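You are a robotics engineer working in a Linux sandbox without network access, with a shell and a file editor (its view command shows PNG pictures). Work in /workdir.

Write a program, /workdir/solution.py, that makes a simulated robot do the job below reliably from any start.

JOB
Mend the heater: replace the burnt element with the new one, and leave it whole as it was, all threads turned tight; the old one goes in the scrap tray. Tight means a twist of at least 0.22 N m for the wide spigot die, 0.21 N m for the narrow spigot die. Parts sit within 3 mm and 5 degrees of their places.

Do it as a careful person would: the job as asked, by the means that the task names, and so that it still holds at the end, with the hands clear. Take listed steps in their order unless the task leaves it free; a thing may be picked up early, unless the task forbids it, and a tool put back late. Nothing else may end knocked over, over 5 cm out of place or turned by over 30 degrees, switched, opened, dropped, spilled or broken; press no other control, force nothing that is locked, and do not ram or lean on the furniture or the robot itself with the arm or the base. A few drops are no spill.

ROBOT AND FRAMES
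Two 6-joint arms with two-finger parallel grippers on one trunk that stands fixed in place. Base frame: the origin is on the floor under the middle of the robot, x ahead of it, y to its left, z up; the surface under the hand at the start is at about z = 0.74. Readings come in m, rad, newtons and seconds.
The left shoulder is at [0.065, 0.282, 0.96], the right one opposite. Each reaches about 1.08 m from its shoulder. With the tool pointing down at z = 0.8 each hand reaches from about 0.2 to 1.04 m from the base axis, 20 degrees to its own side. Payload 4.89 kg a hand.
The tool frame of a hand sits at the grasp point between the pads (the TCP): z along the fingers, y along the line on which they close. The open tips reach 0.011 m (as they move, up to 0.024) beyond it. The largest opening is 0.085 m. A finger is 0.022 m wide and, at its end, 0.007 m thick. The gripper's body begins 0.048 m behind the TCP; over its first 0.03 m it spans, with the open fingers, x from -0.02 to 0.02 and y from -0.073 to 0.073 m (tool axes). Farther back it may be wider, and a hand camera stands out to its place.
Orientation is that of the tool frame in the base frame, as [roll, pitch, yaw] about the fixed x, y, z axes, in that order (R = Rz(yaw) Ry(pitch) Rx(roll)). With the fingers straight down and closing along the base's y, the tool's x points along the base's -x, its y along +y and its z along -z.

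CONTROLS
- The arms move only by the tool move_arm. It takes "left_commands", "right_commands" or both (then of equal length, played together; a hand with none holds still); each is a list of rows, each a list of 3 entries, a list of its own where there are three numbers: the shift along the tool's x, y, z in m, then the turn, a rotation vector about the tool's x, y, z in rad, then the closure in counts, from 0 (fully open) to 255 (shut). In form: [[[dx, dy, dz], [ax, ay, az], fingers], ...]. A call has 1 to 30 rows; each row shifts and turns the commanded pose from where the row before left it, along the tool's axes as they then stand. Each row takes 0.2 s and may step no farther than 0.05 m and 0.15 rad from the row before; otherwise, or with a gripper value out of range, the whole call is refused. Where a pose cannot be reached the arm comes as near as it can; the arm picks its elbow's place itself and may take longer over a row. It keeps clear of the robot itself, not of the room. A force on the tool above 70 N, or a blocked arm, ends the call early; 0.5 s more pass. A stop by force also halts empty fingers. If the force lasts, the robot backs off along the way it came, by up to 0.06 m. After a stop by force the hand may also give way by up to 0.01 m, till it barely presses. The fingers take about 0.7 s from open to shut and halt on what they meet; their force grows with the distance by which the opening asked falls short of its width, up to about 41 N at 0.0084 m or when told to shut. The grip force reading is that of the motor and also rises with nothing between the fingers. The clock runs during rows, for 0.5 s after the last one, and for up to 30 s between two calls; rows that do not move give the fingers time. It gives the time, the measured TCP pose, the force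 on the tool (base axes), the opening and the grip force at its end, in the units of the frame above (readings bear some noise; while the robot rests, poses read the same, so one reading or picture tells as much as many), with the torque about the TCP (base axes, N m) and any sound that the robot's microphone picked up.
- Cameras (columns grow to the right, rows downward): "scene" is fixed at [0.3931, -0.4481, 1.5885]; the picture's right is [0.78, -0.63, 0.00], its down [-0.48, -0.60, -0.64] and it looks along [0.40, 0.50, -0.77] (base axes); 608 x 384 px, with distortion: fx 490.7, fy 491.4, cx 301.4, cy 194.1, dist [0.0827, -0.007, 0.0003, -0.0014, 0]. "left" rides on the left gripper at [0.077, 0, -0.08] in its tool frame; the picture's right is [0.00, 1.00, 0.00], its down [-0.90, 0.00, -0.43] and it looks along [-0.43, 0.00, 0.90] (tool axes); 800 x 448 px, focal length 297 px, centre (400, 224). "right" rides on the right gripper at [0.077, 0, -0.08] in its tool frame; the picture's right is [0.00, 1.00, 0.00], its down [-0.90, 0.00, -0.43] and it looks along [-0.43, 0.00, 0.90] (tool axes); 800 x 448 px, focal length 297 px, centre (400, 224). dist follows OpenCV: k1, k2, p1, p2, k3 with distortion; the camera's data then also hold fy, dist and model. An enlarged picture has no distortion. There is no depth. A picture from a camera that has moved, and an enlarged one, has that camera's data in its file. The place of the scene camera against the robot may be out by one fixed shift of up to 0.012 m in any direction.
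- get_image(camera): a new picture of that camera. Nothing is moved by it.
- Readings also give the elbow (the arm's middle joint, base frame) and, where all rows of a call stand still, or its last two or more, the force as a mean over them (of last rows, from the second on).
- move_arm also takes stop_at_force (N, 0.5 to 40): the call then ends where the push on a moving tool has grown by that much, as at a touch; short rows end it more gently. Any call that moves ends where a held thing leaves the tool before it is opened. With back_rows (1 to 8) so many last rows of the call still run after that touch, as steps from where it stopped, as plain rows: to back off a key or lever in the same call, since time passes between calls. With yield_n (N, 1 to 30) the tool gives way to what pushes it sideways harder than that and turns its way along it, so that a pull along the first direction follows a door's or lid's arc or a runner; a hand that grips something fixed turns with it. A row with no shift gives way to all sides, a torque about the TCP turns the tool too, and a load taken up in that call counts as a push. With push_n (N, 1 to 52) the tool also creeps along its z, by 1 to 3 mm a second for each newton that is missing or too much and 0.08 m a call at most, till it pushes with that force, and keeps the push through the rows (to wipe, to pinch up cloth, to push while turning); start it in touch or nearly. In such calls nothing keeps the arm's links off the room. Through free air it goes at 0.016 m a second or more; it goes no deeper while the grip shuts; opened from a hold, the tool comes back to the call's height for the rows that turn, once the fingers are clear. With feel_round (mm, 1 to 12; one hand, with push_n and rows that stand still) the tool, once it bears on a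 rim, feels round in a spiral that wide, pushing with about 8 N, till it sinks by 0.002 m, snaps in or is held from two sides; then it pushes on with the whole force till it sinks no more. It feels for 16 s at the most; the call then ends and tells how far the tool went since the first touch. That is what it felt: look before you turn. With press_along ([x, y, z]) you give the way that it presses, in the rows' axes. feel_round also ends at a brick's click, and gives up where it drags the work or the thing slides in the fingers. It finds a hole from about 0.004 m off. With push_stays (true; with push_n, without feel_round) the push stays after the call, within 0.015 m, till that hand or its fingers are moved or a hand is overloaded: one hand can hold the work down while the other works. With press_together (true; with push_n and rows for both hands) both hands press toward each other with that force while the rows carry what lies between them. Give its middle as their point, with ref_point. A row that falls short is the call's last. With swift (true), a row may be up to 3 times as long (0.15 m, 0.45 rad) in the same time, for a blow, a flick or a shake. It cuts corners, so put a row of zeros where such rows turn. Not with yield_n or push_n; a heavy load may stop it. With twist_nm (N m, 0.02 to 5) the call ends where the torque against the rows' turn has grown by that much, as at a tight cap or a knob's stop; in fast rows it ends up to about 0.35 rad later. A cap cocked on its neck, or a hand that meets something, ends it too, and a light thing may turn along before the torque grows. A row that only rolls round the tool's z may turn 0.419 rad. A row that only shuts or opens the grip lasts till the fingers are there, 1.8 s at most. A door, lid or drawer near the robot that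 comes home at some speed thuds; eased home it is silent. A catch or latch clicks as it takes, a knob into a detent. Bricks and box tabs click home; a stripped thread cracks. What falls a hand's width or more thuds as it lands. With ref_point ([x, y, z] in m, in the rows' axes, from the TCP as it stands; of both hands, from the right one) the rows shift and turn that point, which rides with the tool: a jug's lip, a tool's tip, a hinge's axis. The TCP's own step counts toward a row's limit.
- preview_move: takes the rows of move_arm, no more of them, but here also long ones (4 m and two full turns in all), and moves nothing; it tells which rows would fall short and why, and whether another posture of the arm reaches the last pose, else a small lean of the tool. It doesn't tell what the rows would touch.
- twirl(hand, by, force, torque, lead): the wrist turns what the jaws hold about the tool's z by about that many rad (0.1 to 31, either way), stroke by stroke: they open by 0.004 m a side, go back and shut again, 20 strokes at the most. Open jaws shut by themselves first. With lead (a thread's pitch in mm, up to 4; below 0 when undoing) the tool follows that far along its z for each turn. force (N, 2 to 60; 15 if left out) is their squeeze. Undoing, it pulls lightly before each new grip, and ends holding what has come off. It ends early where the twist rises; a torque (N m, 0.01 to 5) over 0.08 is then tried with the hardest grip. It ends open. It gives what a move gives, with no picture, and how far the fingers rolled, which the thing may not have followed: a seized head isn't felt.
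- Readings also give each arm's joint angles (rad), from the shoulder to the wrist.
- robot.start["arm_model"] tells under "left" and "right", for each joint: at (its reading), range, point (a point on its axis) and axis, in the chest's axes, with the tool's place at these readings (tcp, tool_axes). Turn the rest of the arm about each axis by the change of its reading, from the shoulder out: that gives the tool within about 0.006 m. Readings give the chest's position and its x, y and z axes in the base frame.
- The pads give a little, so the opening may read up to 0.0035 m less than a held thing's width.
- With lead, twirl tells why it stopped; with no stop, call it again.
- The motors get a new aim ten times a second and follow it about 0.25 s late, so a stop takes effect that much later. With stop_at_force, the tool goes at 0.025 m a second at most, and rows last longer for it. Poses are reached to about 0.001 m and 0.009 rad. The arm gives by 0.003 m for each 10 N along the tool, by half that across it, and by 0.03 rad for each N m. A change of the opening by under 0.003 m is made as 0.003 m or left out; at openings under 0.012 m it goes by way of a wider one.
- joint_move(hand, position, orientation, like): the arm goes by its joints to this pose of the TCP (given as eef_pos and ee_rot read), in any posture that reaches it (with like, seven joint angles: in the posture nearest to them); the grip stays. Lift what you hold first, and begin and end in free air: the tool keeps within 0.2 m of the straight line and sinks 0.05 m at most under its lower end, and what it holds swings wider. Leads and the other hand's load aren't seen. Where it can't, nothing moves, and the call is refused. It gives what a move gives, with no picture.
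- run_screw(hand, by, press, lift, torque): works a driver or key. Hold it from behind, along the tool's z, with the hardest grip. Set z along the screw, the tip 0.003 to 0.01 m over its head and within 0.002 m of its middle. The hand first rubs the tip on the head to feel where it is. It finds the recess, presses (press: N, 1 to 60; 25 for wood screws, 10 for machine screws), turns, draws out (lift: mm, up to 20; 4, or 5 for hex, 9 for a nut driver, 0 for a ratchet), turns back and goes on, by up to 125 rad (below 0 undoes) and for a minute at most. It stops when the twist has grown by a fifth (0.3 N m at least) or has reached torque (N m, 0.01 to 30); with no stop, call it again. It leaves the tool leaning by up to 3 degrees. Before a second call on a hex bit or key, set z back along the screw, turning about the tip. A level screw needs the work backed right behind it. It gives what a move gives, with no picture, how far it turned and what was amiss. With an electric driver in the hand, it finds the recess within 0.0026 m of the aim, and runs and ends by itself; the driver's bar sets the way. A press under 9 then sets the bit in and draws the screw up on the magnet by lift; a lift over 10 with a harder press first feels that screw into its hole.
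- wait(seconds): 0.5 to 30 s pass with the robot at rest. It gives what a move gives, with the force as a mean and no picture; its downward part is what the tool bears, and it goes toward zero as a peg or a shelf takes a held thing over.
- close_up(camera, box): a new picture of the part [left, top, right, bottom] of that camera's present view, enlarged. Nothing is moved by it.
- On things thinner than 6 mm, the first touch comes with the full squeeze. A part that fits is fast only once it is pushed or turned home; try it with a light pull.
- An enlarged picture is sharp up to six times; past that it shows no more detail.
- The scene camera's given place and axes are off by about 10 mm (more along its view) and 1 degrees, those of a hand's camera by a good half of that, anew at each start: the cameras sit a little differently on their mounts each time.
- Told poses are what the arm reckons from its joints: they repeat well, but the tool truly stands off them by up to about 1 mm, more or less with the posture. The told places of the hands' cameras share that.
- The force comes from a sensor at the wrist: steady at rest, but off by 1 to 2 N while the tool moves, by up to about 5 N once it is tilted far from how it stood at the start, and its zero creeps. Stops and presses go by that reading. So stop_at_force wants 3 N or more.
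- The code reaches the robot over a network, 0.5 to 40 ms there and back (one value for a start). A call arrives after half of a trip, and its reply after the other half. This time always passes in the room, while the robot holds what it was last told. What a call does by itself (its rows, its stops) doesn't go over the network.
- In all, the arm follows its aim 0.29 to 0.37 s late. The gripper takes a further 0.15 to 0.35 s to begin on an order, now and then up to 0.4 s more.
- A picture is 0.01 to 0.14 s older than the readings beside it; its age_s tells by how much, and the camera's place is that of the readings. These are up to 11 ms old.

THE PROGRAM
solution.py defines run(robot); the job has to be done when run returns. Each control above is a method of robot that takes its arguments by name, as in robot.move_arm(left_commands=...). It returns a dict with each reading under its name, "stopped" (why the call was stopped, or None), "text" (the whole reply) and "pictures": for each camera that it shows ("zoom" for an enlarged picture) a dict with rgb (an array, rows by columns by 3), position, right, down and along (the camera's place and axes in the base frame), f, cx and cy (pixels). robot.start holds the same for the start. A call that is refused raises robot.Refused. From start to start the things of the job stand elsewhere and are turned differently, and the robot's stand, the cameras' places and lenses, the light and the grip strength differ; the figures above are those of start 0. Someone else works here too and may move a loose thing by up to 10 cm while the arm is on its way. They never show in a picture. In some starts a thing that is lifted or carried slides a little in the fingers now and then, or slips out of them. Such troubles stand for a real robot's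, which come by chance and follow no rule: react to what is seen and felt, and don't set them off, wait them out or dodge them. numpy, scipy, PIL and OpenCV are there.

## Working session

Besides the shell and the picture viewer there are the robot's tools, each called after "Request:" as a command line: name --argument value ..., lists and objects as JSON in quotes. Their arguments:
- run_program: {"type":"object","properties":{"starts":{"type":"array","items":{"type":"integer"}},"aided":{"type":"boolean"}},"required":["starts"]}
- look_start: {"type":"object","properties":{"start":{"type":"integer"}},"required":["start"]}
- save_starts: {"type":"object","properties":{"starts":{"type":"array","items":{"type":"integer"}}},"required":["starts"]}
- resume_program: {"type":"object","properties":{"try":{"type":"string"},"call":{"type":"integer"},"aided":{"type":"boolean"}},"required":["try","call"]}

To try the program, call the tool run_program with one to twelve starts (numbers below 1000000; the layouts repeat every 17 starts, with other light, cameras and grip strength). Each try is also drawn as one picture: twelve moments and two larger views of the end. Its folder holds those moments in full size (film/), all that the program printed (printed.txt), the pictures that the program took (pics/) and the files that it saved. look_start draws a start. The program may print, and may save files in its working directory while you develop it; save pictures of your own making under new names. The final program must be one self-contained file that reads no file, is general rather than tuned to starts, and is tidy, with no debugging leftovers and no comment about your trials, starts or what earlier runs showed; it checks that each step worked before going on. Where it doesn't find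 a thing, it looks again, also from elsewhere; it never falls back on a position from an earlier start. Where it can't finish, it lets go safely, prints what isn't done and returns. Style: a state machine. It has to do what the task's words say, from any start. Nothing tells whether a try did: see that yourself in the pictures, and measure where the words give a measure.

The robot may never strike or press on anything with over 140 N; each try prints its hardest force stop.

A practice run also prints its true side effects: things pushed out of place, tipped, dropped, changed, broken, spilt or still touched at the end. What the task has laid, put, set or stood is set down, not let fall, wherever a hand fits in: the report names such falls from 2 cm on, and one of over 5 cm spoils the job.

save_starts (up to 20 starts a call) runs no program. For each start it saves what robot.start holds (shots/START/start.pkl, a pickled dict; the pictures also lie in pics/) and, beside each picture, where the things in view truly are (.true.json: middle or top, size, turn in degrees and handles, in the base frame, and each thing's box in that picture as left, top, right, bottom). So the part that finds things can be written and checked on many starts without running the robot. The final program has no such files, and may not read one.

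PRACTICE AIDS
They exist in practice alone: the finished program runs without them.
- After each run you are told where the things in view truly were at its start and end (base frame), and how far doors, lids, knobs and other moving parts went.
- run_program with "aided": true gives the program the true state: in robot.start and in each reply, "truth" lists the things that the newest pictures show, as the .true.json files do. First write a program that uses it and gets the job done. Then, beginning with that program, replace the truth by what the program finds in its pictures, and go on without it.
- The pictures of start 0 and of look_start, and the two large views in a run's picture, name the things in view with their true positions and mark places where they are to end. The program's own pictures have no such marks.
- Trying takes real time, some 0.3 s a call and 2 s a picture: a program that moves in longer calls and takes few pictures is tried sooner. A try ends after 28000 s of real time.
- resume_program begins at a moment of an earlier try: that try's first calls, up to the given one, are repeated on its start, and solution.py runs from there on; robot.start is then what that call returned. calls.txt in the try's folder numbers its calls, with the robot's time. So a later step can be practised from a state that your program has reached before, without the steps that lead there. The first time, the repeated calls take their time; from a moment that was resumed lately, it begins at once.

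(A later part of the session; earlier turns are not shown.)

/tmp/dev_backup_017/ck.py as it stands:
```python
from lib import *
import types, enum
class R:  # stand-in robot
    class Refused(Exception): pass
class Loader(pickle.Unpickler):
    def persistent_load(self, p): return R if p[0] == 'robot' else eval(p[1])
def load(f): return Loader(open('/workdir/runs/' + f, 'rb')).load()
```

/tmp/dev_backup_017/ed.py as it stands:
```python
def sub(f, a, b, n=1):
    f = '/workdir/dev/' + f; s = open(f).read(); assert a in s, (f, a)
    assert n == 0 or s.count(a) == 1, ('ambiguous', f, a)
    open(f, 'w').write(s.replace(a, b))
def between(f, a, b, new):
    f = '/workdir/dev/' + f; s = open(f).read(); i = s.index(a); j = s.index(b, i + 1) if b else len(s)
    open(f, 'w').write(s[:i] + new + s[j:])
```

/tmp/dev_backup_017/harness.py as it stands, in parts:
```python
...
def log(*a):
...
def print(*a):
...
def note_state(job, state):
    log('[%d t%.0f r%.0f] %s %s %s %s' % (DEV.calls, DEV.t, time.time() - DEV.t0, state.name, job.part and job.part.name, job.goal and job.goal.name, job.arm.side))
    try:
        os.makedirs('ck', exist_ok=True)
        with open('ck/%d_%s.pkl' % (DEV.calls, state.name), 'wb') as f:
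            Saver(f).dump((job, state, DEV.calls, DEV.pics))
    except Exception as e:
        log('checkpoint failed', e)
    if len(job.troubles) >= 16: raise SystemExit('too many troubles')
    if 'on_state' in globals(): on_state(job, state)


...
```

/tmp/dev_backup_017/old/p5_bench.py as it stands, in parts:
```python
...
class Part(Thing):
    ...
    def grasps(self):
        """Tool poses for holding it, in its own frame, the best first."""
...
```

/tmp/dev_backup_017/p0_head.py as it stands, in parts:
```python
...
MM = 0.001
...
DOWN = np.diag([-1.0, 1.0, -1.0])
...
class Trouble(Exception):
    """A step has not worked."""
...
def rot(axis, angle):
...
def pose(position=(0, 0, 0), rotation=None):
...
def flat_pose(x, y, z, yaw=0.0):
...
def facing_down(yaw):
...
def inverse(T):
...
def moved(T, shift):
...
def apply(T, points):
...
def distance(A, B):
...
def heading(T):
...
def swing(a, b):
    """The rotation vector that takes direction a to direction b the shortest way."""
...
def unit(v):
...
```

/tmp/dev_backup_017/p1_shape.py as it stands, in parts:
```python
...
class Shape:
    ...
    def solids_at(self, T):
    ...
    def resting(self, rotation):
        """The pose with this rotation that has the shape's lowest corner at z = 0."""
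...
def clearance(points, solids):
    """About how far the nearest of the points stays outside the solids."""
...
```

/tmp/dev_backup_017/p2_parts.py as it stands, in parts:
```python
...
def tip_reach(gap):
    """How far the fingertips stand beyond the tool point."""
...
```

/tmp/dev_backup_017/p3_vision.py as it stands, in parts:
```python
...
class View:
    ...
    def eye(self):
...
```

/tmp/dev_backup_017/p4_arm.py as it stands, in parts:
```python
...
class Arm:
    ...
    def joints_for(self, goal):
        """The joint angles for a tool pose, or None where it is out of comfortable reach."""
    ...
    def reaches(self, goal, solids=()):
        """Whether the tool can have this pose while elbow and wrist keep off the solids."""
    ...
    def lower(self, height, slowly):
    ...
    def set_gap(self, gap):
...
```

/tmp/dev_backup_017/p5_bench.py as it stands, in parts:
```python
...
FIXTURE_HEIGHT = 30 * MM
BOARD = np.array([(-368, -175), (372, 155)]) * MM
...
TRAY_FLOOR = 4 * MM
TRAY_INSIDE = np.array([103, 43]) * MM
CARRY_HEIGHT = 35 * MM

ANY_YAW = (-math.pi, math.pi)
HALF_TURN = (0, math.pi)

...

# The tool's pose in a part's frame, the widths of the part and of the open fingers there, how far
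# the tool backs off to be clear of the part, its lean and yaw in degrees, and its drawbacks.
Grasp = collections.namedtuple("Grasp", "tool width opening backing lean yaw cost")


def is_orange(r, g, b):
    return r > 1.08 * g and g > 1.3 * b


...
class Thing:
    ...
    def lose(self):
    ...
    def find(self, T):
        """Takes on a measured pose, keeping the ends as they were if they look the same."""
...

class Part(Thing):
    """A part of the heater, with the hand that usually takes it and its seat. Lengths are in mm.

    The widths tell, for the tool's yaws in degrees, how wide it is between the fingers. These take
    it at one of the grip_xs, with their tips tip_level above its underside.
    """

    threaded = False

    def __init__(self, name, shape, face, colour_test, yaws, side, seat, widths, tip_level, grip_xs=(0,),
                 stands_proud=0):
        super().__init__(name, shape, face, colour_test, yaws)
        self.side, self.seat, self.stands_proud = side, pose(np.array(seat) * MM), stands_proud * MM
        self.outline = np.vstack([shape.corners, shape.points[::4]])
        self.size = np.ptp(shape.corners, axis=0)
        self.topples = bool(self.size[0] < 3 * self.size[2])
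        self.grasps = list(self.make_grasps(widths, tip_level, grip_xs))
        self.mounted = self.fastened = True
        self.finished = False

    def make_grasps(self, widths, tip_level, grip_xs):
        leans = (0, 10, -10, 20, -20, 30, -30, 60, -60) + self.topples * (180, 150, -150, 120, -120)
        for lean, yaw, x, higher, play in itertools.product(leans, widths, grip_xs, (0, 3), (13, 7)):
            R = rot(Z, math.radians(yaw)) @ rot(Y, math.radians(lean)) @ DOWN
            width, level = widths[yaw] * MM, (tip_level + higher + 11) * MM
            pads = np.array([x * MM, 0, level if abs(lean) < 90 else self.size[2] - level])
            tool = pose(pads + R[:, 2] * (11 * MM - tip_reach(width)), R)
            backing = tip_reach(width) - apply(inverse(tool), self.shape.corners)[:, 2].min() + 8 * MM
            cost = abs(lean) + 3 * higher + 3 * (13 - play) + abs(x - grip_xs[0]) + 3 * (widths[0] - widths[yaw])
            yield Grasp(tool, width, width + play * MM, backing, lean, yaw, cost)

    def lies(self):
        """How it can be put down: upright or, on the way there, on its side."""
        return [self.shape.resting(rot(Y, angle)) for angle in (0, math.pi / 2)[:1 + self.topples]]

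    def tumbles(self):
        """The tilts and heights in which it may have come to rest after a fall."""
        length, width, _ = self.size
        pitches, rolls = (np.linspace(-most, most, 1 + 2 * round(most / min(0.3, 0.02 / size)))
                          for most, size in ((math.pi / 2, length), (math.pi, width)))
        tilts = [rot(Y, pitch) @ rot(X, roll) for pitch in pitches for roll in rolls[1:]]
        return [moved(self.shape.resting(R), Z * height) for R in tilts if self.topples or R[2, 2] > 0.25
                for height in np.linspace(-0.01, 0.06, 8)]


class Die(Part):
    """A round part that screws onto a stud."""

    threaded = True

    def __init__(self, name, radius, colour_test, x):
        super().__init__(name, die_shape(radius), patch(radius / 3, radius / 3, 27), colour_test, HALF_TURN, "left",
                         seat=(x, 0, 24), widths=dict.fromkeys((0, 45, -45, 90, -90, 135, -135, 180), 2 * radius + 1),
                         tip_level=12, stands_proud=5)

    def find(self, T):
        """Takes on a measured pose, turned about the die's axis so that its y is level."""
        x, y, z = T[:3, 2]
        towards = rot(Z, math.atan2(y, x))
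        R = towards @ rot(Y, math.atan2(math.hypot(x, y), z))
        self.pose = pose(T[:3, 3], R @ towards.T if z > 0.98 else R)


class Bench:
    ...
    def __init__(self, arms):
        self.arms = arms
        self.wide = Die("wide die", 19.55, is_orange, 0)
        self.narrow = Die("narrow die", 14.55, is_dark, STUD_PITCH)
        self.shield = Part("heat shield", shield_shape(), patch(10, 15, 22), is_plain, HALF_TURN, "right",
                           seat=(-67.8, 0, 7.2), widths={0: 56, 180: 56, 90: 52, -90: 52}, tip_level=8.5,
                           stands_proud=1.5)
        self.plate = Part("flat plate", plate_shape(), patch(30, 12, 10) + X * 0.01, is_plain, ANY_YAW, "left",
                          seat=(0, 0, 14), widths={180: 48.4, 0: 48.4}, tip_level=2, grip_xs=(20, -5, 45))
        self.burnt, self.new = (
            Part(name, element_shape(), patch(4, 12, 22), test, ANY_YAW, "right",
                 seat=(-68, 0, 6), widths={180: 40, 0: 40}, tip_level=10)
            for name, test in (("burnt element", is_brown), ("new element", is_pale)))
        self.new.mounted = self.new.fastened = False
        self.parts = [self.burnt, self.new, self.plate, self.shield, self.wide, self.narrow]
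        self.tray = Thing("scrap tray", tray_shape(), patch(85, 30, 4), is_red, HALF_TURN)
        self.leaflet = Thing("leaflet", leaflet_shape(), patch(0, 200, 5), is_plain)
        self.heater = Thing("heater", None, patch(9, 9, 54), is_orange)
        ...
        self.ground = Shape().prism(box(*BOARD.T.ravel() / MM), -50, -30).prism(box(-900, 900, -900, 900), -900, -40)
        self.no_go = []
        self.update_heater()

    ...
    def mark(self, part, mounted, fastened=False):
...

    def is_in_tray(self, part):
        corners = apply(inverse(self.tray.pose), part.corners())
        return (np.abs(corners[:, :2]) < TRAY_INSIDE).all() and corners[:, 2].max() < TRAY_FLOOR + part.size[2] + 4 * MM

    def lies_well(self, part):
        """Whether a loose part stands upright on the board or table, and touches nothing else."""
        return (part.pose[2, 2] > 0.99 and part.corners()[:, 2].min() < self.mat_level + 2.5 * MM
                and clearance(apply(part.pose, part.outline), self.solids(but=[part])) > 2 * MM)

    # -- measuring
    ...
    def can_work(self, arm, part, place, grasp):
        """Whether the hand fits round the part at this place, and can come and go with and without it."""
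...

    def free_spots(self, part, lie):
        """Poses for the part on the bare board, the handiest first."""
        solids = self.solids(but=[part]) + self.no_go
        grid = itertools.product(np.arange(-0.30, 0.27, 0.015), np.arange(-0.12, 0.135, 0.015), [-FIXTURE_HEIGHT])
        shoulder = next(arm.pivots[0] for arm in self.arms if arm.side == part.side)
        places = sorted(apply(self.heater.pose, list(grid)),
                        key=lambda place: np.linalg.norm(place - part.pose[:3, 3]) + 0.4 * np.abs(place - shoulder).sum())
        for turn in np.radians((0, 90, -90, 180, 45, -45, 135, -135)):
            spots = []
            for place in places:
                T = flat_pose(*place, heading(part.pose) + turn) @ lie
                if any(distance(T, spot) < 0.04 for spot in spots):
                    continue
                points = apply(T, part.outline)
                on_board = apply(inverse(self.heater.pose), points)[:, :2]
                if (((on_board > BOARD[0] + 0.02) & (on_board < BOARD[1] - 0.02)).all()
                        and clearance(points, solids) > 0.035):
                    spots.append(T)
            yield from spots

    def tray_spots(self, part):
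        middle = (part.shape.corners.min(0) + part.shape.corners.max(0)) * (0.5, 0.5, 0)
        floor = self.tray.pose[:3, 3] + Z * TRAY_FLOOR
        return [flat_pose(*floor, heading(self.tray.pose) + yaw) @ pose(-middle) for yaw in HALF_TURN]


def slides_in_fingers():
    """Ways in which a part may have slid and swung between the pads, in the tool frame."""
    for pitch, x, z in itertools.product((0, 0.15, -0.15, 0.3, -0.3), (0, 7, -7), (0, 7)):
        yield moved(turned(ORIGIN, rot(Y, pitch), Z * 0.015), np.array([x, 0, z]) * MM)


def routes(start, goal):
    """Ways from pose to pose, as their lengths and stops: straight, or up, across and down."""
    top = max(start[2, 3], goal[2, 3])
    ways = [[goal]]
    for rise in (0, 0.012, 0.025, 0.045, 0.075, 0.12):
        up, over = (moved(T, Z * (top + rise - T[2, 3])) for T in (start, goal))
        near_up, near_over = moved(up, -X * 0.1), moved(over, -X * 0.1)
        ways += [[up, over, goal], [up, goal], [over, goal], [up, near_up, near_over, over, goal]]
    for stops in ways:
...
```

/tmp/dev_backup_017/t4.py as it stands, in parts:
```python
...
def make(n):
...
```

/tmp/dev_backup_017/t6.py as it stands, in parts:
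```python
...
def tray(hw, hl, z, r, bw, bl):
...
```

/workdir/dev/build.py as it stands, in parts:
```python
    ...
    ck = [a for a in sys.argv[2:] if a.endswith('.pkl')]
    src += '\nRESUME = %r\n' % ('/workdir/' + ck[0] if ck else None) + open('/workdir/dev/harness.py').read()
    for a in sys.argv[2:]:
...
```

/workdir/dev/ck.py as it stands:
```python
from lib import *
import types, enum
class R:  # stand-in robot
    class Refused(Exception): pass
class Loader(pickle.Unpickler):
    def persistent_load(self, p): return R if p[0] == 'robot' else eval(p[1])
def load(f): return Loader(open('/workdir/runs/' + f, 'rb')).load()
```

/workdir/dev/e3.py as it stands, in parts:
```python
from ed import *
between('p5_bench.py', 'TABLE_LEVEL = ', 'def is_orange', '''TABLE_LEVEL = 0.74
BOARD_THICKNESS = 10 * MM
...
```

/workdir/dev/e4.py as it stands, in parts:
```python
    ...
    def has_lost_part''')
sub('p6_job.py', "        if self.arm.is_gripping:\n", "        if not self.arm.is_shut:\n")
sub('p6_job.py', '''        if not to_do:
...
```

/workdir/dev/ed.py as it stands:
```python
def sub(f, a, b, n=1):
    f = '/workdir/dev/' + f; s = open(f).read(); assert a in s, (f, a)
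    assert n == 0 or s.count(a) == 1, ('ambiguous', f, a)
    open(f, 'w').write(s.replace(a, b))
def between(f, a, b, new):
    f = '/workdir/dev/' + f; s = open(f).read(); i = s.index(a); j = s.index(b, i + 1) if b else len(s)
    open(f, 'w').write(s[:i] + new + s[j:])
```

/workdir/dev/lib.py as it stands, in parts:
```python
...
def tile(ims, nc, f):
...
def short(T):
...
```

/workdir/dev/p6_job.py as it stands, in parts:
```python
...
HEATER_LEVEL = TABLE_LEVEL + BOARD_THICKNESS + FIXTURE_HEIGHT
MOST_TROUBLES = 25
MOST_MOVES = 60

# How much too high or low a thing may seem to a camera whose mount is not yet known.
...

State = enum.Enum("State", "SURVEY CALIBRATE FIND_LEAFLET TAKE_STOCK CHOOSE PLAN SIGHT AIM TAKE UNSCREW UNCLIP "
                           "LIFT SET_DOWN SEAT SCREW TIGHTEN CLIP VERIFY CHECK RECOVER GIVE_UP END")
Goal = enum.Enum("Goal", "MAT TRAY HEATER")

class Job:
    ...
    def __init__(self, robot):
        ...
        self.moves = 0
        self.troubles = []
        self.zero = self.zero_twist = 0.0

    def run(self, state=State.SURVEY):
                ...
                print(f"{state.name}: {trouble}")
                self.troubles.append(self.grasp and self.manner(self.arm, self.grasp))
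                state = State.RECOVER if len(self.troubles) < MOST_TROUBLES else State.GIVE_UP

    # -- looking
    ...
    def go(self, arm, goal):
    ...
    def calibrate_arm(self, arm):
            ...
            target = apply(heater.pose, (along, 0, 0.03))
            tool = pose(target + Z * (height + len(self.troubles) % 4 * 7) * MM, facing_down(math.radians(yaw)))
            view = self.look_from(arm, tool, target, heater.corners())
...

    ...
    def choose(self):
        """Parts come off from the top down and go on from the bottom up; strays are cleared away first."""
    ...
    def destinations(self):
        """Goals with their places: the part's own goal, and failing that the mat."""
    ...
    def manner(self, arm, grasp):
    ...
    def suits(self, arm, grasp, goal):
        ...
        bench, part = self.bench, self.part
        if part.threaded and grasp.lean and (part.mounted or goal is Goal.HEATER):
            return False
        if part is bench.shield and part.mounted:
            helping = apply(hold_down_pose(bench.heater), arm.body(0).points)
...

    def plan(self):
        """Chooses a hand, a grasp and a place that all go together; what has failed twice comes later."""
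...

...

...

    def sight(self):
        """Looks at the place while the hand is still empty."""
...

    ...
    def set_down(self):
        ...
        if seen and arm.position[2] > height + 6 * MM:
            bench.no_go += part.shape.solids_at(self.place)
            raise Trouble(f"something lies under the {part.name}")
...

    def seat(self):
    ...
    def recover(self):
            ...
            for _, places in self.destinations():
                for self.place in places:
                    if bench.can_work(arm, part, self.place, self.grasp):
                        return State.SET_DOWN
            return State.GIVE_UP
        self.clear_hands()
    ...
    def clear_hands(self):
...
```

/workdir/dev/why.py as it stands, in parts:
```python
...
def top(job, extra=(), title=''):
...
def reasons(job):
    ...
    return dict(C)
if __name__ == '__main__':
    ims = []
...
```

View /workdir/pics/why.png

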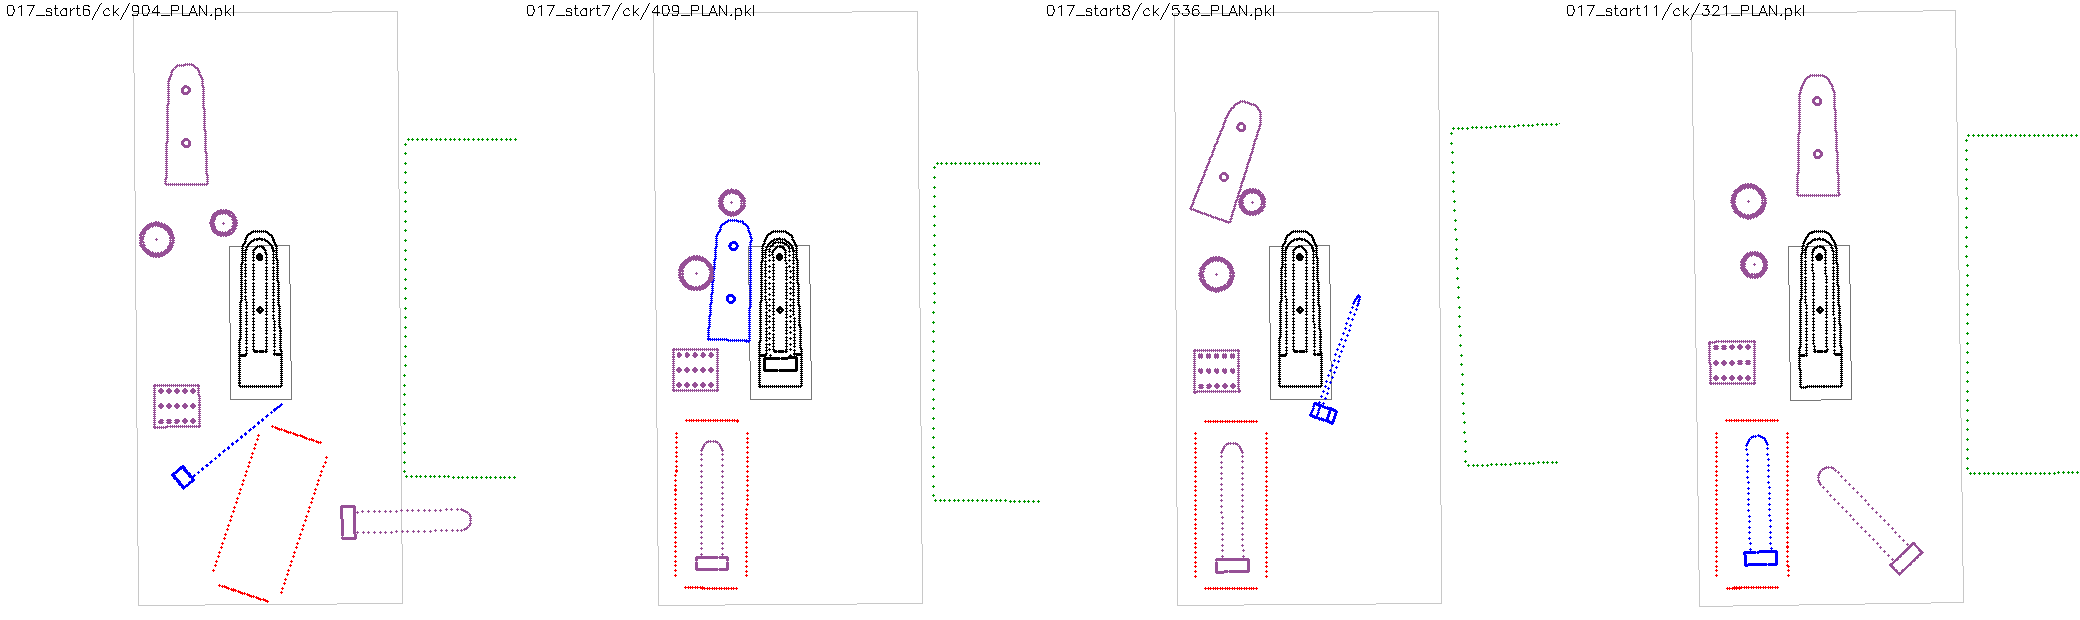

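```bash
cd /workdir/dev; grep -h -A9 "VERIFY burnt" ../runs/016_start{0,2,13}/log.txt | grep -e "burnt element" -e tray | sed 's/  */ /g' | cut -c1-120 | head -14
python3 - <<'E'
from ed import *
between('p5_bench.py', "# The tool's pose in a part's frame", 'def is_orange', '''# The tool's pose in a part's frame, the widths of the part and of the open fingers there, how far
# the tool backs off to be clear of the part, its lean and yaw in degrees, and its drawbacks.
Grasp = collections.namedtuple("Grasp", "tool width opening backing lean yaw cost")
MAKESHIFT_COST = 70


''')
between('p5_bench.py', "class Part(Thing):", 'class Die(Part):', '''class Part(Thing):
    """A part of the heater, with the hand that usually takes it and its seat. Lengths are in mm.

    The widths tell, for the tool's yaws in degrees, how wide it is between the fingers. These take
    it at one of the grip_xs, with their tips tip_level above its underside.
    """

    threaded = False

    def __init__(self, name, shape, face, colour_test, yaws, side, seat, widths, tip_level, grip_xs=(0,),
                 stands_proud=0):
        super().__init__(name, shape, face, colour_test, yaws)
        self.side, self.seat, self.stands_proud = side, pose(np.array(seat) * MM), stands_proud * MM
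        self.outline = np.vstack([shape.corners, shape.points[::4]])
        self.size = np.ptp(shape.corners, axis=0)
        self.is_stubby, self.rolls_over = self.size[:2] < 3 * self.size[2]
        self.grasps = [*self.plain_grasps(widths, tip_level, grip_xs), *self.edgewise_grasps(widths, grip_xs)]
        self.mounted = self.fastened = True
        self.finished = False

    def grasps_at(self, pads, R, width, yaw, cost):
        """The grasps with the middle between the pads at this point, opening wide or sparingly."""
        tool = pose(pads * MM + R[:, 2] * (11 * MM - tip_reach(width)), R)
        backing = tip_reach(width) - apply(inverse(tool), self.shape.corners)[:, 2].min() + 8 * MM
        lean = round(math.degrees(np.linalg.norm(swing(-Z, R[:, 2]))))
        return [Grasp(tool, width, width + (13 - spared) * MM, backing, lean, yaw, cost + lean + 3 * spared)
                for spared in (0, 6)]

    def plain_grasps(self, widths, tip_level, grip_xs):
        leans = (0, 10, -10, 20, -20, 30, -30, 60, -60) + (90, -90, 120, -120, 150, -150, 179) * self.rolls_over
        for lean, yaw, x, higher in itertools.product(leans, widths, grip_xs, (0, 3)):
            R = rot(Z, math.radians(yaw)) @ rot(Y, math.radians(lean)) @ DOWN
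            level = tip_level + higher + 11
            pads = np.array([x, 0, np.interp(abs(lean), (60, 120), (level, self.size[2] / MM - level))])
            cost = 3 * higher + abs(x - grip_xs[0]) + 3 * (widths[0] - widths[yaw])
            yield from self.grasps_at(pads, R, widths[yaw] * MM, yaw, cost)

    def edgewise_grasps(self, widths, grip_xs):
        """Grasps by top and underside, for a part that lies on its edge."""
        for lean, yaw, roll, x in itertools.product((0, 20, -20), widths, (90, -90), grip_xs):
            R = rot(Z, math.radians(yaw)) @ rot(X, math.radians(roll)) @ rot(Y, math.radians(lean)) @ DOWN
            pads = np.array([x, 0, self.size[2] / MM / 2]) - R[:, 2] * max(widths[yaw] / 2 - 10, 0)
            yield from self.grasps_at(pads, R, self.size[2], yaw, abs(lean) + abs(x - grip_xs[0]))

    def lies(self):
        """How it can be put down: upright, turned part of the way there, or as it is."""
        turns = [rot(Y, math.pi / 2)] if self.is_stubby else [rot(X, roll) for roll in np.radians((50, -50, 118, -118))]
        as_it_is = rot(Z, -heading(self.pose)) @ self.pose[:3, :3]
        return [self.shape.resting(R) for R in (np.eye(3), *turns, as_it_is)]

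    def tumbles(self):
        """The tilts and heights in which it may have come to rest after a fall."""
        most_pitch = math.pi / 2 if self.is_stubby else 0.8
        most_roll = math.pi if self.rolls_over else math.pi / 2
        pitches, rolls = (np.linspace(-most, most, 1 + 2 * round(most / min(0.3, 0.02 / size)))
                          for most, size in zip((most_pitch, most_roll), self.size))
        return [moved(self.shape.resting(rot(Y, pitch) @ rot(X, roll)), Z * height)
                for pitch, roll, height in itertools.product(pitches, rolls, np.linspace(-0.01, 0.06, 8))]


''')
sub('p5_bench.py', "seat=(-68, 0, 6), widths={180: 40, 0: 40}, tip_level=10)", "seat=(-68, 0, 6), widths={180: 40, 0: 40, 90: 16, -90: 16}, tip_level=10)")
sub('p5_bench.py', '''    def is_in_tray(self, part):
''', '''    def is_on_board(self, points):
        local = apply(inverse(self.heater.pose), points)[:, :2]
        return ((local > BOARD[0] + 0.02) & (local < BOARD[1] - 0.02)).all()

    def is_in_tray(self, part):
''')
sub('p5_bench.py', '''                and clearance(apply(part.pose, part.outline), self.solids(but=[part])) > 2 * MM)
''', '''                and not self.is_in_tray(part)
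                and clearance(apply(part.pose, part.outline), self.solids(but=[part])) > 2 * MM)

    def neighbours(self, part):
        """The loose parts close to this one, the nearest first."""
        points = apply(part.pose, part.outline)
        gaps = {other: clearance(points, other.shape.solids_at(other.pose))
                for other in self.parts if not (other is part or other.mounted or other.finished)}
        return sorted((other for other in gaps if gaps[other] < ELBOW_ROOM), key=gaps.get)
''')
sub('p5_bench.py', "CARRY_HEIGHT = 35 * MM\n", "CARRY_HEIGHT = 35 * MM\nPARKING_ROOM = 35 * MM\nELBOW_ROOM = 60 * MM\n")
between('p5_bench.py', "    def free_spots", 'def slides_in_fingers', '''    def free_spots(self, part, lie):
        """Poses for the part on the bare board, the handiest first."""
        solids = self.solids(but=[part])
        grid = itertools.product(np.arange(-0.30, 0.27, 0.015), np.arange(-0.12, 0.135, 0.015), [-FIXTURE_HEIGHT])
        shoulder = next(arm.pivots[0] for arm in self.arms if arm.side == part.side)
        places = sorted(apply(self.heater.pose, list(grid)),
                        key=lambda p: np.linalg.norm(p - part.pose[:3, 3]) + 0.4 * np.abs(p - shoulder).sum())
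        for turn in np.radians((0, 90, -90, 180, 45, -45, 135, -135)):
            spots = []
            for place in places:
                T = flat_pose(*place, heading(part.pose) + turn) @ lie
                if any(distance(T, spot) < 0.04 for spot in spots):
                    continue
                points = apply(T, part.outline)
                if (self.is_on_board(points) and clearance(points, solids) > PARKING_ROOM
                        and clearance(points, self.shunned) > ELBOW_ROOM + 0.01):
                    spots.append(T)
            yield from spots

    def tray_spots(self, part):
        """Poses for the part in the middle of the tray, with the same face up as now."""
        lie = self.shape_lie(part)
        corners = apply(lie, part.shape.corners)
        lie = moved(lie, (corners.min(0) + corners.max(0)) * (-0.5, -0.5, 0))
        floor = self.tray.pose[:3, 3] + Z * TRAY_FLOOR
        return [flat_pose(*floor, heading(self.tray.pose) + yaw) @ lie for yaw in HALF_TURN]

    def ways_out(self, part):
        """Level shifts that slide the part into the open without running into anything, the best first."""
        solids, points = self.solids(but=[part]), apply(part.pose, part.outline)
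        handle = apply(part.pose, [part.grasps[0].tool[:3, 3] * (1, 1, 0)])
        least = min(clearance(points, solids), 0) - 1 * MM
        along = math.atan2(part.pose[1, 0], part.pose[0, 0])
        shifts = [rot(Z, along + k * math.pi / 12) @ X * length for length in (0.03, 0.06, 0.09) for k in range(24)]

        def merit(shift):
            off_board = not self.is_on_board(points + shift)
            return min(clearance(handle + shift, solids), 0.07) - 0.1 * np.linalg.norm(shift) - 0.02 * off_board

        for shift in sorted(shifts, key=merit, reverse=True):
            if all(clearance(points + shift * s, solids) > least for s in np.linspace(0, 1, 10)):
                yield shift

    def pushing_start(self, arm, part, shift):
        """A tool pose behind the part from which the shut fingers can push it by this shift, or None."""
        hand, way, solids = arm.body(0).points, unit(shift), self.solids(but=[part]) + self.floor()
        points, body = apply(part.pose, part.outline), part.shape.solids_at(part.pose)
        middle = np.array([*points.mean(0)[:2], points[:, 2].min() + 4 * MM + tip_reach(0)])
        for turn in np.radians((0, 180, 90, -90)):
            tool = pose(middle - way * 0.16, facing_down(math.atan2(way[1], way[0]) + turn))
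            for _ in range(80):
                if clearance(apply(tool, hand), body) < 5 * MM:
                    break
                tool = moved(tool, way * 2 * MM)
            stops = [moved(tool, Z * 0.04)] + [moved(tool, shift * s) for s in np.linspace(0, 1.1, 6)]
            if all(clearance(apply(T, hand), solids) > 2 * MM and arm.reaches(T, self.floor()) for T in stops):
                return tool
        return None


''')
sub('p5_bench.py', "        lie = self.shape_lie(part)\n", "        lie = part.shape.resting(rot(X, math.pi * (part.pose[2, 2] < -0.5)))\n")
sub('p5_bench.py', "self.no_go = []", "self.shunned = []")
sub('p6_job.py', "bench.no_go +=", "bench.shunned +=")
between('p6_job.py', 'State = enum.Enum', 'Goal = enum', '''State = enum.Enum("State", """SURVEY CALIBRATE FIND_LEAFLET TAKE_STOCK CHOOSE PLAN MAKE_ROOM PUSH SIGHT AIM TAKE
    UNSCREW UNCLIP LIFT SET_DOWN SEAT SCREW TIGHTEN CLIP VERIFY CHECK RECOVER GIVE_UP END""")
''')
sub('p6_job.py', '''        if part.threaded and grasp.lean and (part.mounted or goal is Goal.HEATER):
            return False
''', '''        if (part.mounted or goal is Goal.HEATER) and (grasp.cost > MAKESHIFT_COST or part.threaded and grasp.lean):
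            return False
''')
between('p6_job.py', '    def plan(self):', '    def sight(self):', '''    def find_way(self):
        """Looks for a hand, a grasp and a place that all go together; what has failed twice comes later."""
        bench, part = self.bench, self.part

        def cost(option):
            arm, grasp = option
            return grasp.cost + 25 * (arm.side != part.side) + 50 * (self.failures[self.manner(arm, grasp)] // 2)

        options, suits = sorted(itertools.product(self.arms, part.grasps), key=cost), {}
        for goal, places in self.destinations():
            for n, (arm, grasp) in enumerate(options):
                if (n, goal) not in suits:
                    suits[n, goal] = self.suits(arm, grasp, goal)
                place = self.first_workable(arm, grasp, places) if suits[n, goal] else None
                if place is not None:
                    self.sighted &= arm is self.arm
                    self.arm, self.grasp, self.goal, self.place = arm, grasp, goal, place
                    return True
        return False

    def first_workable(self, arm, grasp, places):
        return next((place for place in places if self.bench.can_work(arm, self.part, place, grasp)), None)

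    def plan(self):
        if not self.find_way():
            return State.MAKE_ROOM
        return State.AIM if self.sighted or self.goal is Goal.MAT else State.SIGHT

    def make_room(self):
        """No hand can get at the part. Its loose neighbours are carried off; failing that it is pushed."""
        bench, part = self.bench, self.part
        if part is bench.burnt and bench.is_in_tray(part):
            part.finished = True
            return State.CHOOSE
        bench.shunned = part.shape.solids_at(part.pose)
        for neighbour in bench.neighbours(part):
            self.part, self.goal = neighbour, Goal.MAT
            if self.find_way():
                return State.AIM
        self.part, bench.shunned = part, []
        if part.mounted:
            raise Trouble(f"no hand can take the {part.name}")
        return State.PUSH

    def push(self):
        """Slides the part into the open with the shut fingertips."""
        bench, part = self.bench, self.part
        arms = sorted(self.arms, key=lambda arm: np.linalg.norm(arm.pivots[0] - part.pose[:3, 3]))
        for shift, arm in itertools.product(bench.ways_out(part), arms):
            start = bench.pushing_start(arm, part, shift)
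            if start is not None:
                break
        else:
            part.lose()
            raise Trouble(f"no hand can get at the {part.name}")
        self.arm = arm
        arm.set_gap(0)
        self.go(arm, moved(start, Z * 0.04))
        if not arm.lower(start[2, 3], 0.01):
            arm.shift(shift * 1.1, step=4 * MM, stop_at_force=8)
            part.pose = moved(part.pose, arm.position - start[:3, 3])
            arm.shift(-unit(shift) * 4 * MM)
        part.lose()
        self.clear_hands()
        return State.TAKE_STOCK

''')
sub('p6_job.py', '''                for self.place in places:
                    if bench.can_work(arm, part, self.place, self.grasp):
                        return State.SET_DOWN
''', '''                self.place = self.first_workable(arm, self.grasp, places)
                if self.place is not None:
                    return State.SET_DOWN
''')
sub('p6_job.py', "        self.troubles = []\n", "        self.troubles = collections.Counter()\n        self.failures = collections.Counter()\n")
sub('p6_job.py', '''                self.troubles.append(self.grasp and self.manner(self.arm, self.grasp))
                state = State.RECOVER if len(self.troubles) < MOST_TROUBLES else State.GIVE_UP
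''', '''                state = self.after(trouble)

    def after(self, trouble):
        self.troubles[str(trouble)] += 1
        if self.grasp:
            self.failures[self.manner(self.arm, self.grasp)] += 1
        hopeless = sum(self.troubles.values()) >= MOST_TROUBLES or self.troubles[str(trouble)] >= MOST_REPEATS
        return State.GIVE_UP if hopeless else State.RECOVER
''')
sub('p6_job.py', "MOST_TROUBLES = 25\n", "MOST_TROUBLES = 25\nMOST_REPEATS = 8\n")
sub('p6_job.py', "len(self.troubles) % 4 * 7", "sum(self.troubles.values()) % 4 * 7")
sub('harness.py', "if len(job.troubles) >= 16:", "if sum(job.troubles.values()) >= 16 or max(job.troubles.values(), default=0) >= 5:")
E
grep -n "grasp.lean\|\.topples" p*.py
```

```text
[277 t440 r633] VERIFY burnt element TRAY right
 truth burnt element [0.701, -0.202, 0.764] -90.0 0 [0.752, 0.776]
 fit p45,46 burnt element LEVEL q0.89 s0.92 (701.0 -277.6 754.1 | 0.0 0.0 89.6) d=[-0.6 -0.8 -0.4 0. 0.1 -1.8] col=[112 
 fit p47,48 scrap tray LEVEL q0.96 s0.92 (699.2 -202.7 749.9 | -0.0 -0.0 89.7) d=[ 0.3 1.3 -0.5 -0. -0.3 -0.1] col=[150 
[285 t445 r639] TAKE_STOCK burnt element TRAY right
[285 t445 r639] CHOOSE burnt element TRAY right
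[273 t439 r638] VERIFY burnt element TRAY right
 truth burnt element [0.549, -0.202, 0.764] -89.0 0 [0.752, 0.776]
 fit p45,46 burnt element LEVEL q0.89 s0.93 (550.7 -277.2 753.7 | -0.0 0.0 91.0) d=[-0.2 -0. -0.4 -0.1 0.3 2.2] col=[103
 fit p47,48 scrap tray LEVEL q0.98 s0.93 (549.0 -202.6 749.6 | -0.0 -0.0 89.9) d=[ 0.5 0.6 -0.5 -0.1 -0.6 -16.9] col=[13
[281 t444 r644] TAKE_STOCK burnt element TRAY right
[281 t444 r644] CHOOSE burnt element TRAY right
[278 t429 r612] VERIFY burnt element TRAY right
 truth burnt element [0.599, -0.301, 0.764] -89.0 0 [0.752, 0.776]
p6_job.py:273:        return self.part, arm, grasp.lean, grasp.yaw
p6_job.py:278:        if (part.mounted or goal is Goal.HEATER) and (grasp.cost > MAKESHIFT_COST or part.threaded and grasp.lean):
```

```bash
cd /workdir/dev; cat > tdrop.py <<'E'
"""offline: random drops, kinematic execution of the plans.  tdrop.py seed count"""
from t4 import *
from why import top, reasons
import copy
def settle(part, T):
    "what a part released at pose T comes to"
    best = None
    cands = [rot(X, a) for a in (0, math.pi / 2, -math.pi / 2, math.pi - 0.0)] + ([rot(Y, a) for a in (math.pi / 2, -math.pi / 2)] if part.is_stubby else [])
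    if part.threaded: return T
    up = T[2, :3]; R = max(cands, key=lambda R: R[2] @ up + 0.3 * (R[2, 2] > .9))
    S = rot(swing(T[:3, :3] @ R[2], Z), 1) @ T[:3, :3]
    return pose((*T[:2, 3], 0.75), np.eye(3)) @ part.shape.resting(S)
def step(job, log):
    b = job.bench; st = job.choose()
    if st is not State.PLAN: return st
    t0 = time.time(); st = job.plan(); tag = ''
    if st is State.MAKE_ROOM:
        tag = 'room:'; st = job.make_room()
        if st is State.CHOOSE: log.append('accepted'); return st
    p = job.part
    if st is State.PUSH:
        for shift, arm in itertools.product(b.ways_out(p), job.arms):
            if b.pushing_start(arm, p, shift) is not None: break
        else: raise Trouble('no push')
        p.pose = moved(p.pose, shift); log.append('PUSH %s %s %.0fs' % (p.name, (shift * 1000).round(), time.time() - t0)); return st
    g = job.grasp
    log.append('%s%s>%s(%d,%d,w%d) %.0fs' % (tag, p.name.split()[0], job.goal.name, g.lean, g.yaw, g.width * 1000, time.time() - t0))
    b.mark(p, job.goal is Goal.HEATER, job.goal is Goal.HEATER)
    if not p.mounted: p.find(job.place if job.goal is Goal.TRAY else settle(p, job.place))
    p.finished = job.goal is not Goal.MAT
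    return st
if __name__ == '__main__':
  for seed in range(int(sys.argv[1]), int(sys.argv[1]) + int(sys.argv[2])):
    rng = np.random.default_rng(seed); n = rng.integers(17); job = make(n); b = job.bench; log = []
    for _ in range(rng.integers(1, 11)): step(job, log)
    p = job.part; p.finished = False; b.mark(p, False)
    while True:
        R = [np.eye(3)] * 2 + ([rot(X, math.pi / 2), rot(X, -math.pi / 2), rot(X, math.pi)] if p.rolls_over else []) + [rot(Y, math.pi / 2)] * int(p.is_stubby)
        R = R[rng.integers(len(R))]
        yaw = math.pi / 2 + (rng.normal(0, .15) if rng.random() < .5 else rng.uniform(-3.2, 3.2))
        T = flat_pose(*(b.heater.pose[:2, 3] + rng.normal(0, (.08, .12))), .75, yaw) @ p.shape.resting(R)
        pts = apply(T, np.vstack([p.outline, p.shape.points])); c = clearance(pts, b.solids(but=[p]))
        if 0 < c < 0.012 and b.is_on_board(pts[:1]): break
    p.find(T); log = []; before = top(job, title=str(seed)); why = reasons(job)
    try:
        for k in range(25):
            if step(job, log) is State.CHECK: res = 'ok'; break
            if p.finished or (job.part is p and b.lies_well(p) and job.goal is Goal.MAT and 'PUSH' not in log[-1]): res = 'ok'; break
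        else: res = 'LOOP'
    except Trouble as e: res = 'FAIL ' + str(e)
    print(seed, res, 'L%d' % n, p.name, short(inverse(b.heater.pose) @ T), log[:7], flush=True)
    if res != 'ok': tile([before, top(job)], 2, '/workdir/pics/drop%d.png' % seed)
E
export OMP_NUM_THREADS=1 OPENBLAS_NUM_THREADS=1; (timeout 540 python3 tdrop.py 0 60 > /tmp/d1.txt 2>&1 & timeout 540 python3 tdrop.py 1000 60 > /tmp/d2.txt 2>&1; wait); cat /tmp/d1.txt /tmp/d2.txt | cut -c1-260
```

```text
Traceback (most recent call last):
  File "/workdir/dev/tdrop.py", line 34, in <module>
    rng = np.random.default_rng(seed); n = rng.integers(17); job = make(n); b = job.bench; log = []
                                                                   ~~~~^^^
  File "/workdir/dev/t4.py", line 9, in make
    job = Job(Rb(n)); b = job.bench
  File "/workdir/dev/p6_job.py", line 33, in __init__
    self.bench = Bench(self.arms)
                 ~~~~~^^^^^^^^^^^
  File "/workdir/dev/p5_bench.py", line 182, in __init__
    self.wide = Die("wide die", 19.55, is_orange, 0)
                ~~~^^^^^^^^^^^^^^^^^^^^^^^^^^^^^^^^^
  File "/workdir/dev/p5_bench.py", line 165, in __init__
    super().__init__(name, die_shape(radius), patch(radius / 3, radius / 3, 27), colour_test, HALF_TURN, "left",
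    ~~~~~~~~~~~~~~~~^^^^^^^^^^^^^^^^^^^^^^^^^^^^^^^^^^^^^^^^^^^^^^^^^^^^^^^^^^^^^^^^^^^^^^^^^^^^^^^^^^^^^^^^^^^^
  File "/workdir/dev/p5_bench.py", line 115, in __init__
    self.grasps = [*self.plain_grasps(widths, tip_level, grip_xs), *self.edgewise_grasps(widths, grip_xs)]
                  ^^^^^^^^^^^^^^^^^^^^^^^^^^^^^^^^^^^^^^^^^^^^^^^^^^^^^^^^^^^^^^^^^^^^^^^^^^^^^^^^^^^^^^^^
  File "/workdir/dev/p5_bench.py", line 128, in plain_grasps
    leans = (0, 10, -10, 20, -20, 30, -30, 60, -60) + (90, -90, 120, -120, 150, -150, 179) * self.rolls_over
                                                      ~~~~~~~~~~~~~~~~~~~~~~~~~~~~~~~~~~~~~^~~~~~~~~~~~~~~~~
TypeError: can't multiply sequence by non-int of type 'numpy.bool'
Traceback (most recent call last):
  File "/workdir/dev/tdrop.py", line 34, in <module>
    rng = np.random.default_rng(seed); n = rng.integers(17); job = make(n); b = job.bench; log = []
                                                                   ~~~~^^^
  File "/workdir/dev/t4.py", line 9, in make
    job = Job(Rb(n)); b = job.bench
  File "/workdir/dev/p6_job.py", line 33, in __init__
    self.bench = Bench(self.arms)
                 ~~~~~^^^^^^^^^^^
  File "/workdir/dev/p5_bench.py", line 182, in __init__
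    self.wide = Die("wide die", 19.55, is_orange, 0)
                ~~~^^^^^^^^^^^^^^^^^^^^^^^^^^^^^^^^^
  File "/workdir/dev/p5_bench.py", line 165, in __init__
    super().__init__(name, die_shape(radius), patch(radius / 3, radius / 3, 27), colour_test, HALF_TURN, "left",
    ~~~~~~~~~~~~~~~~^^^^^^^^^^^^^^^^^^^^^^^^^^^^^^^^^^^^^^^^^^^^^^^^^^^^^^^^^^^^^^^^^^^^^^^^^^^^^^^^^^^^^^^^^^^^
  File "/workdir/dev/p5_bench.py", line 115, in __init__
    self.grasps = [*self.plain_grasps(widths, tip_level, grip_xs), *self.edgewise_grasps(widths, grip_xs)]
                  ^^^^^^^^^^^^^^^^^^^^^^^^^^^^^^^^^^^^^^^^^^^^^^^^^^^^^^^^^^^^^^^^^^^^^^^^^^^^^^^^^^^^^^^^
  File "/workdir/dev/p5_bench.py", line 128, in plain_grasps
    leans = (0, 10, -10, 20, -20, 30, -30, 60, -60) + (90, -90, 120, -120, 150, -150, 179) * self.rolls_over
                                                      ~~~~~~~~~~~~~~~~~~~~~~~~~~~~~~~~~~~~~^~~~~~~~~~~~~~~~~
TypeError: can't multiply sequence by non-int of type 'numpy.bool'
```

```bash
cd /workdir/dev; python3 - <<'E'
from ed import *
sub('p5_bench.py', "self.is_stubby, self.rolls_over = self.size[:2] < 3 * self.size[2]", "self.is_stubby, self.rolls_over = (self.size[:2] < 3 * self.size[2]).tolist()")
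sub('p5_bench.py', "-150, 179)", "-150, 180)")
sub('p5_bench.py', "lean = round(math.degrees(np.linalg.norm(swing(-Z, R[:, 2]))))", "lean = round(math.degrees(math.atan2(math.hypot(*R[:2, 2]), -R[2, 2])))")
E
export OMP_NUM_THREADS=1 OPENBLAS_NUM_THREADS=1; (timeout 540 python3 tdrop.py 0 60 > /tmp/d1.txt 2>&1 & timeout 540 python3 tdrop.py 1000 60 > /tmp/d2.txt 2>&1; wait); cat /tmp/d1.txt /tmp/d2.txt | wc -l;  cat /tmp/d1.txt /tmp/d2.txt | grep -e room -e PUSH -e FAIL -e LOOP -e Error -e ' [1-9][0-9]s' -e Traceback | sed "s/'//g" | cut -c1-250
```

```text
31
1 ok L8 new element (53.6 -72.4 -10.2 | -90.0 0.0 -11.2) [PUSH new element [ 45. -40.   0.] 3s, new>MAT(90,180,w22) 3s]
2 FAIL no push L14 heat shield (-80.1 -63.8 -2.2 | -90.0 0.0 6.2) []
3 ok L13 narrow die (-35.0 76.0 -14.1 | 90.0 -0.0 -46.1) [narrow>MAT(90,-45,w30) 3s, narrow>MAT(90,180,w30) 3s, narrow>MAT(60,0,w30) 15s, narrow>MAT(60,0,w30) 14s, narrow>MAT(60,0,w30) 12s, narrow>MAT(60,0,w30) 10s, narrow>MAT(60,0,w30) 11s]
4 LOOP L12 narrow die (-70.1 63.8 0.0 | 180.0 0.0 -5.2) [narrow>MAT(150,0,w30) 3s, narrow>MAT(120,135,w30) 4s, narrow>MAT(120,-90,w30) 4s, narrow>MAT(120,-90,w30) 4s, narrow>MAT(120,-90,w30) 4s, narrow>MAT(120,-90,w30) 5s, narrow>MAT(120,-90,w30) 5s]
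7 FAIL no push L16 flat plate (-75.1 63.5 -30.0 | 0.0 0.0 -0.4) [room:heat>MAT(0,0,w56) 5s, room:wide>MAT(0,0,w40) 5s]
8 ok L12 flat plate (-161.1 -49.0 -30.0 | 0.0 0.0 -41.7) [room:new>MAT(20,180,w40) 30s, burnt>TRAY(0,180,w40) 0s, new>HEATER(20,180,w40) 0s, flat>HEATER(30,180,w48) 2s]
1004 LOOP L12 narrow die (111.6 24.6 -14.1 | 90.0 0.0 7.9) [narrow>MAT(90,45,w30) 2s, narrow>MAT(90,180,w30) 4s, narrow>MAT(90,180,w30) 4s, narrow>MAT(90,180,w30) 4s, narrow>MAT(90,180,w30) 4s, narrow>MAT(90,180,w30) 4s, narrow>MAT(90,180,w30) 4s]
1007 LOOP L0 narrow die (-56.4 -46.8 -14.1 | 90.0 0.0 -7.7) [narrow>MAT(90,180,w30) 2s, narrow>MAT(90,180,w30) 3s, narrow>MAT(90,180,w30) 3s, narrow>MAT(90,180,w30) 3s, narrow>MAT(90,180,w30) 2s, narrow>MAT(90,180,w30) 3s, narrow>MAT(90,180,w30) 3s]
1008 FAIL no push L6 wide die (-184.0 -21.5 0.0 | 180.0 0.0 -2.6) []
1009 FAIL no push L12 narrow die (-43.0 -44.9 -14.1 | 90.0 0.0 -9.9) []
1010 ok L11 narrow die (-130.4 1.2 0.0 | 180.0 0.0 1.1) [narrow>MAT(120,90,w30) 3s, narrow>MAT(120,-45,w30) 18s, narrow>MAT(120,-45,w30) 19s, narrow>MAT(150,180,w30) 11s, narrow>MAT(30,0,w30) 1s]
1011 LOOP L4 heat shield (44.1 -50.0 -2.2 | 90.0 0.0 9.4) [heat>MAT(90,90,w52) 2s, heat>MAT(90,0,w22) 2s, heat>MAT(90,0,w22) 2s, heat>MAT(90,0,w22) 2s, heat>MAT(90,0,w22) 2s, heat>MAT(90,0,w22) 2s, heat>MAT(90,0,w22) 2s]
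1012 FAIL no push L12 flat plate (14.4 -142.1 -30.0 | 0.0 0.0 151.6) [burnt>TRAY(0,180,w40) 0s, new>HEATER(0,180,w40) 0s]
1016 LOOP L10 heat shield (10.7 -48.6 -2.2 | 90.0 0.0 7.7) [heat>MAT(90,90,w52) 2s, heat>MAT(60,-90,w52) 6s, heat>MAT(60,-90,w52) 6s, heat>MAT(60,-90,w52) 6s, heat>MAT(60,-90,w52) 6s, heat>MAT(60,-90,w52) 6s, heat>MAT(60,-90,w52) 7s]
```

```bash
cd /workdir/dev; cat > tflip.py <<'E'
from tdrop import *
def why_place(b, arm, part, place, g):
    tool = place @ g.tool
    if tool[2, 2] > -0.42: return 'steep'
    before, hand = tool @ pose(-Z * g.backing), arm.body(g.opening).points
    pts = np.vstack([apply(tool, hand), apply(before, hand), apply(tool, arm.body(g.width).points)])
    leaflet = b.leaflet.shape.solids_at(b.leaflet.pose)
    if clearance(pts, b.floor()) < .5 * MM: return 'floor'
    if clearance(apply(g.tool, hand), part.shape.solids) < .5 * MM: return 'self'
    if clearance(pts, b.solids(but=[part])) < .5 * MM: return 'solids'
    if clearance(pts, leaflet) < .012: return 'leaflet'
    if arm.joints_for(tool) is None: return 'ik'
    if not arm.reaches(tool, b.floor() + leaflet): return 'wrist low'
    return 'ok' if b.can_work(arm, part, place, g) else 'reach2'
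import collections
job = make(0); b = job.bench
for p in (b.narrow, b.wide, b.shield):
  b.mark(p, False); job.part = p
  for name, R in (('side', rot(Y, math.pi / 2)), ('wall', rot(X, math.pi / 2)), ('down', rot(X, math.pi))):
    if p.threaded and name == 'wall': continue
    for yaw in (0, 1.5, 3.1):
        p.find(flat_pose(.68, .2, .75, yaw) @ p.shape.resting(R))
        lie = p.lies()[0 if name != 'down' else 1]; places = list(b.free_spots(p, lie))
        C = collections.Counter(); D = collections.Counter()
        for g in p.grasps:
            if (places[0] @ g.tool)[2, 2] > -.42 or (p.pose @ g.tool)[2, 2] > -.42: continue
            for arm in job.arms:
                w = why_place(b, arm, p, p.pose, g); C[w] += 1
                if w == 'ok' and sum(D.values()) < 600: D.update(why_place(b, arm, p, T, g) for T in places[::3])
        print(p.name, name, yaw, dict(C), '->', dict(D))
  p.find(flat_pose(.7, -.45, .75))
E
OMP_NUM_THREADS=1 python3 tflip.py
```

```text
narrow die side 0 {'floor': 40, 'solids': 8, 'ik': 12, 'ok': 4} -> {'floor': 364}
narrow die side 1.5 {'floor': 40, 'ok': 12, 'ik': 12} -> {'ok': 294, 'solids': 170, 'reach2': 17, 'ik': 109, 'leaflet': 24, 'wrist low': 23}
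narrow die side 3.1 {'floor': 40, 'ik': 8, 'wrist low': 4, 'ok': 12} -> {'reach2': 22, 'solids': 257, 'leaflet': 17, 'ok': 140, 'ik': 154, 'wrist low': 47}
narrow die down 0 {'floor': 24, 'ok': 28, 'ik': 4, 'solids': 8} -> {'ok': 287, 'solids': 196, 'ik': 175, 'leaflet': 7}
narrow die down 1.5 {'floor': 24, 'solids': 12, 'reach2': 2, 'ik': 18, 'ok': 8} -> {'floor': 679}
narrow die down 3.1 {'floor': 24, 'ok': 20, 'ik': 16, 'reach2': 4} -> {'ok': 193, 'solids': 122, 'reach2': 4, 'ik': 57, 'leaflet': 8, 'floor': 288}
wide die side 0 {'floor': 40, 'solids': 8, 'ik': 12, 'ok': 4} -> {'floor': 332}
wide die side 1.5 {'floor': 40, 'ok': 12, 'ik': 12} -> {'ok': 308, 'solids': 203, 'ik': 110, 'reach2': 12, 'wrist low': 23, 'leaflet': 8}
wide die side 3.1 {'floor': 40, 'ik': 8, 'wrist low': 4, 'ok': 12} -> {'reach2': 8, 'solids': 284, 'ik': 178, 'ok': 134, 'wrist low': 52, 'leaflet': 8}
wide die down 0 {'floor': 24, 'ok': 28, 'ik': 4, 'solids': 8} -> {'ok': 276, 'solids': 185, 'ik': 163, 'leaflet': 11, 'reach2': 2}
wide die down 1.5 {'floor': 24, 'reach2': 4, 'ik': 20, 'solids': 8, 'ok': 8} -> {'floor': 630}
wide die down 3.1 {'floor': 24, 'ok': 20, 'ik': 16, 'reach2': 4} -> {'ok': 178, 'solids': 110, 'ik': 52, 'leaflet': 6, 'reach2': 10, 'floor': 267}
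heat shield side 0 {'floor': 8, 'solids': 8, 'ik': 12, 'ok': 4} -> {'floor': 256}
heat shield side 1.5 {'floor': 8, 'ok': 12, 'ik': 12} -> {'ok': 244, 'solids': 127, 'ik': 78, 'reach2': 8, 'leaflet': 12, 'wrist low': 27, 'floor': 124}
heat shield side 3.1 {'floor': 8, 'ik': 8, 'ok': 16} -> {'ik': 268, 'solids': 168, 'ok': 133, 'leaflet': 14, 'wrist low': 33, 'reach2': 4}
heat shield wall 0 {'floor': 8, 'ok': 24} -> {'ok': 232, 'solids': 152, 'ik': 220, 'reach2': 8, 'wrist low': 16, 'leaflet': 8}
heat shield wall 1.5 {'floor': 8, 'solids': 8, 'ik': 12, 'ok': 4} -> {'floor': 212}
heat shield wall 3.1 {'floor': 8, 'ok': 12, 'ik': 12} -> {'ok': 212, 'ik': 64, 'solids': 70, 'reach2': 16, 'leaflet': 22, 'wrist low': 40, 'floor': 212}
heat shield down 0 {'floor': 8, 'ik': 8, 'wrist low': 4, 'ok': 12} -> {'reach2': 8, 'solids': 276, 'ik': 192, 'leaflet': 8, 'ok': 98, 'wrist low': 50}
heat shield down 1.5 {'floor': 8, 'ok': 22, 'wrist low': 2} -> {'ok': 240, 'solids': 185, 'ik': 165, 'leaflet': 12, 'reach2': 12, 'wrist low': 10}
heat shield down 3.1 {'floor': 8, 'ik': 8, 'wrist low': 4, 'ok': 12} -> {'reach2': 6, 'solids': 264, 'ik': 168, 'leaflet': 24, 'ok': 138, 'wrist low': 24}
```

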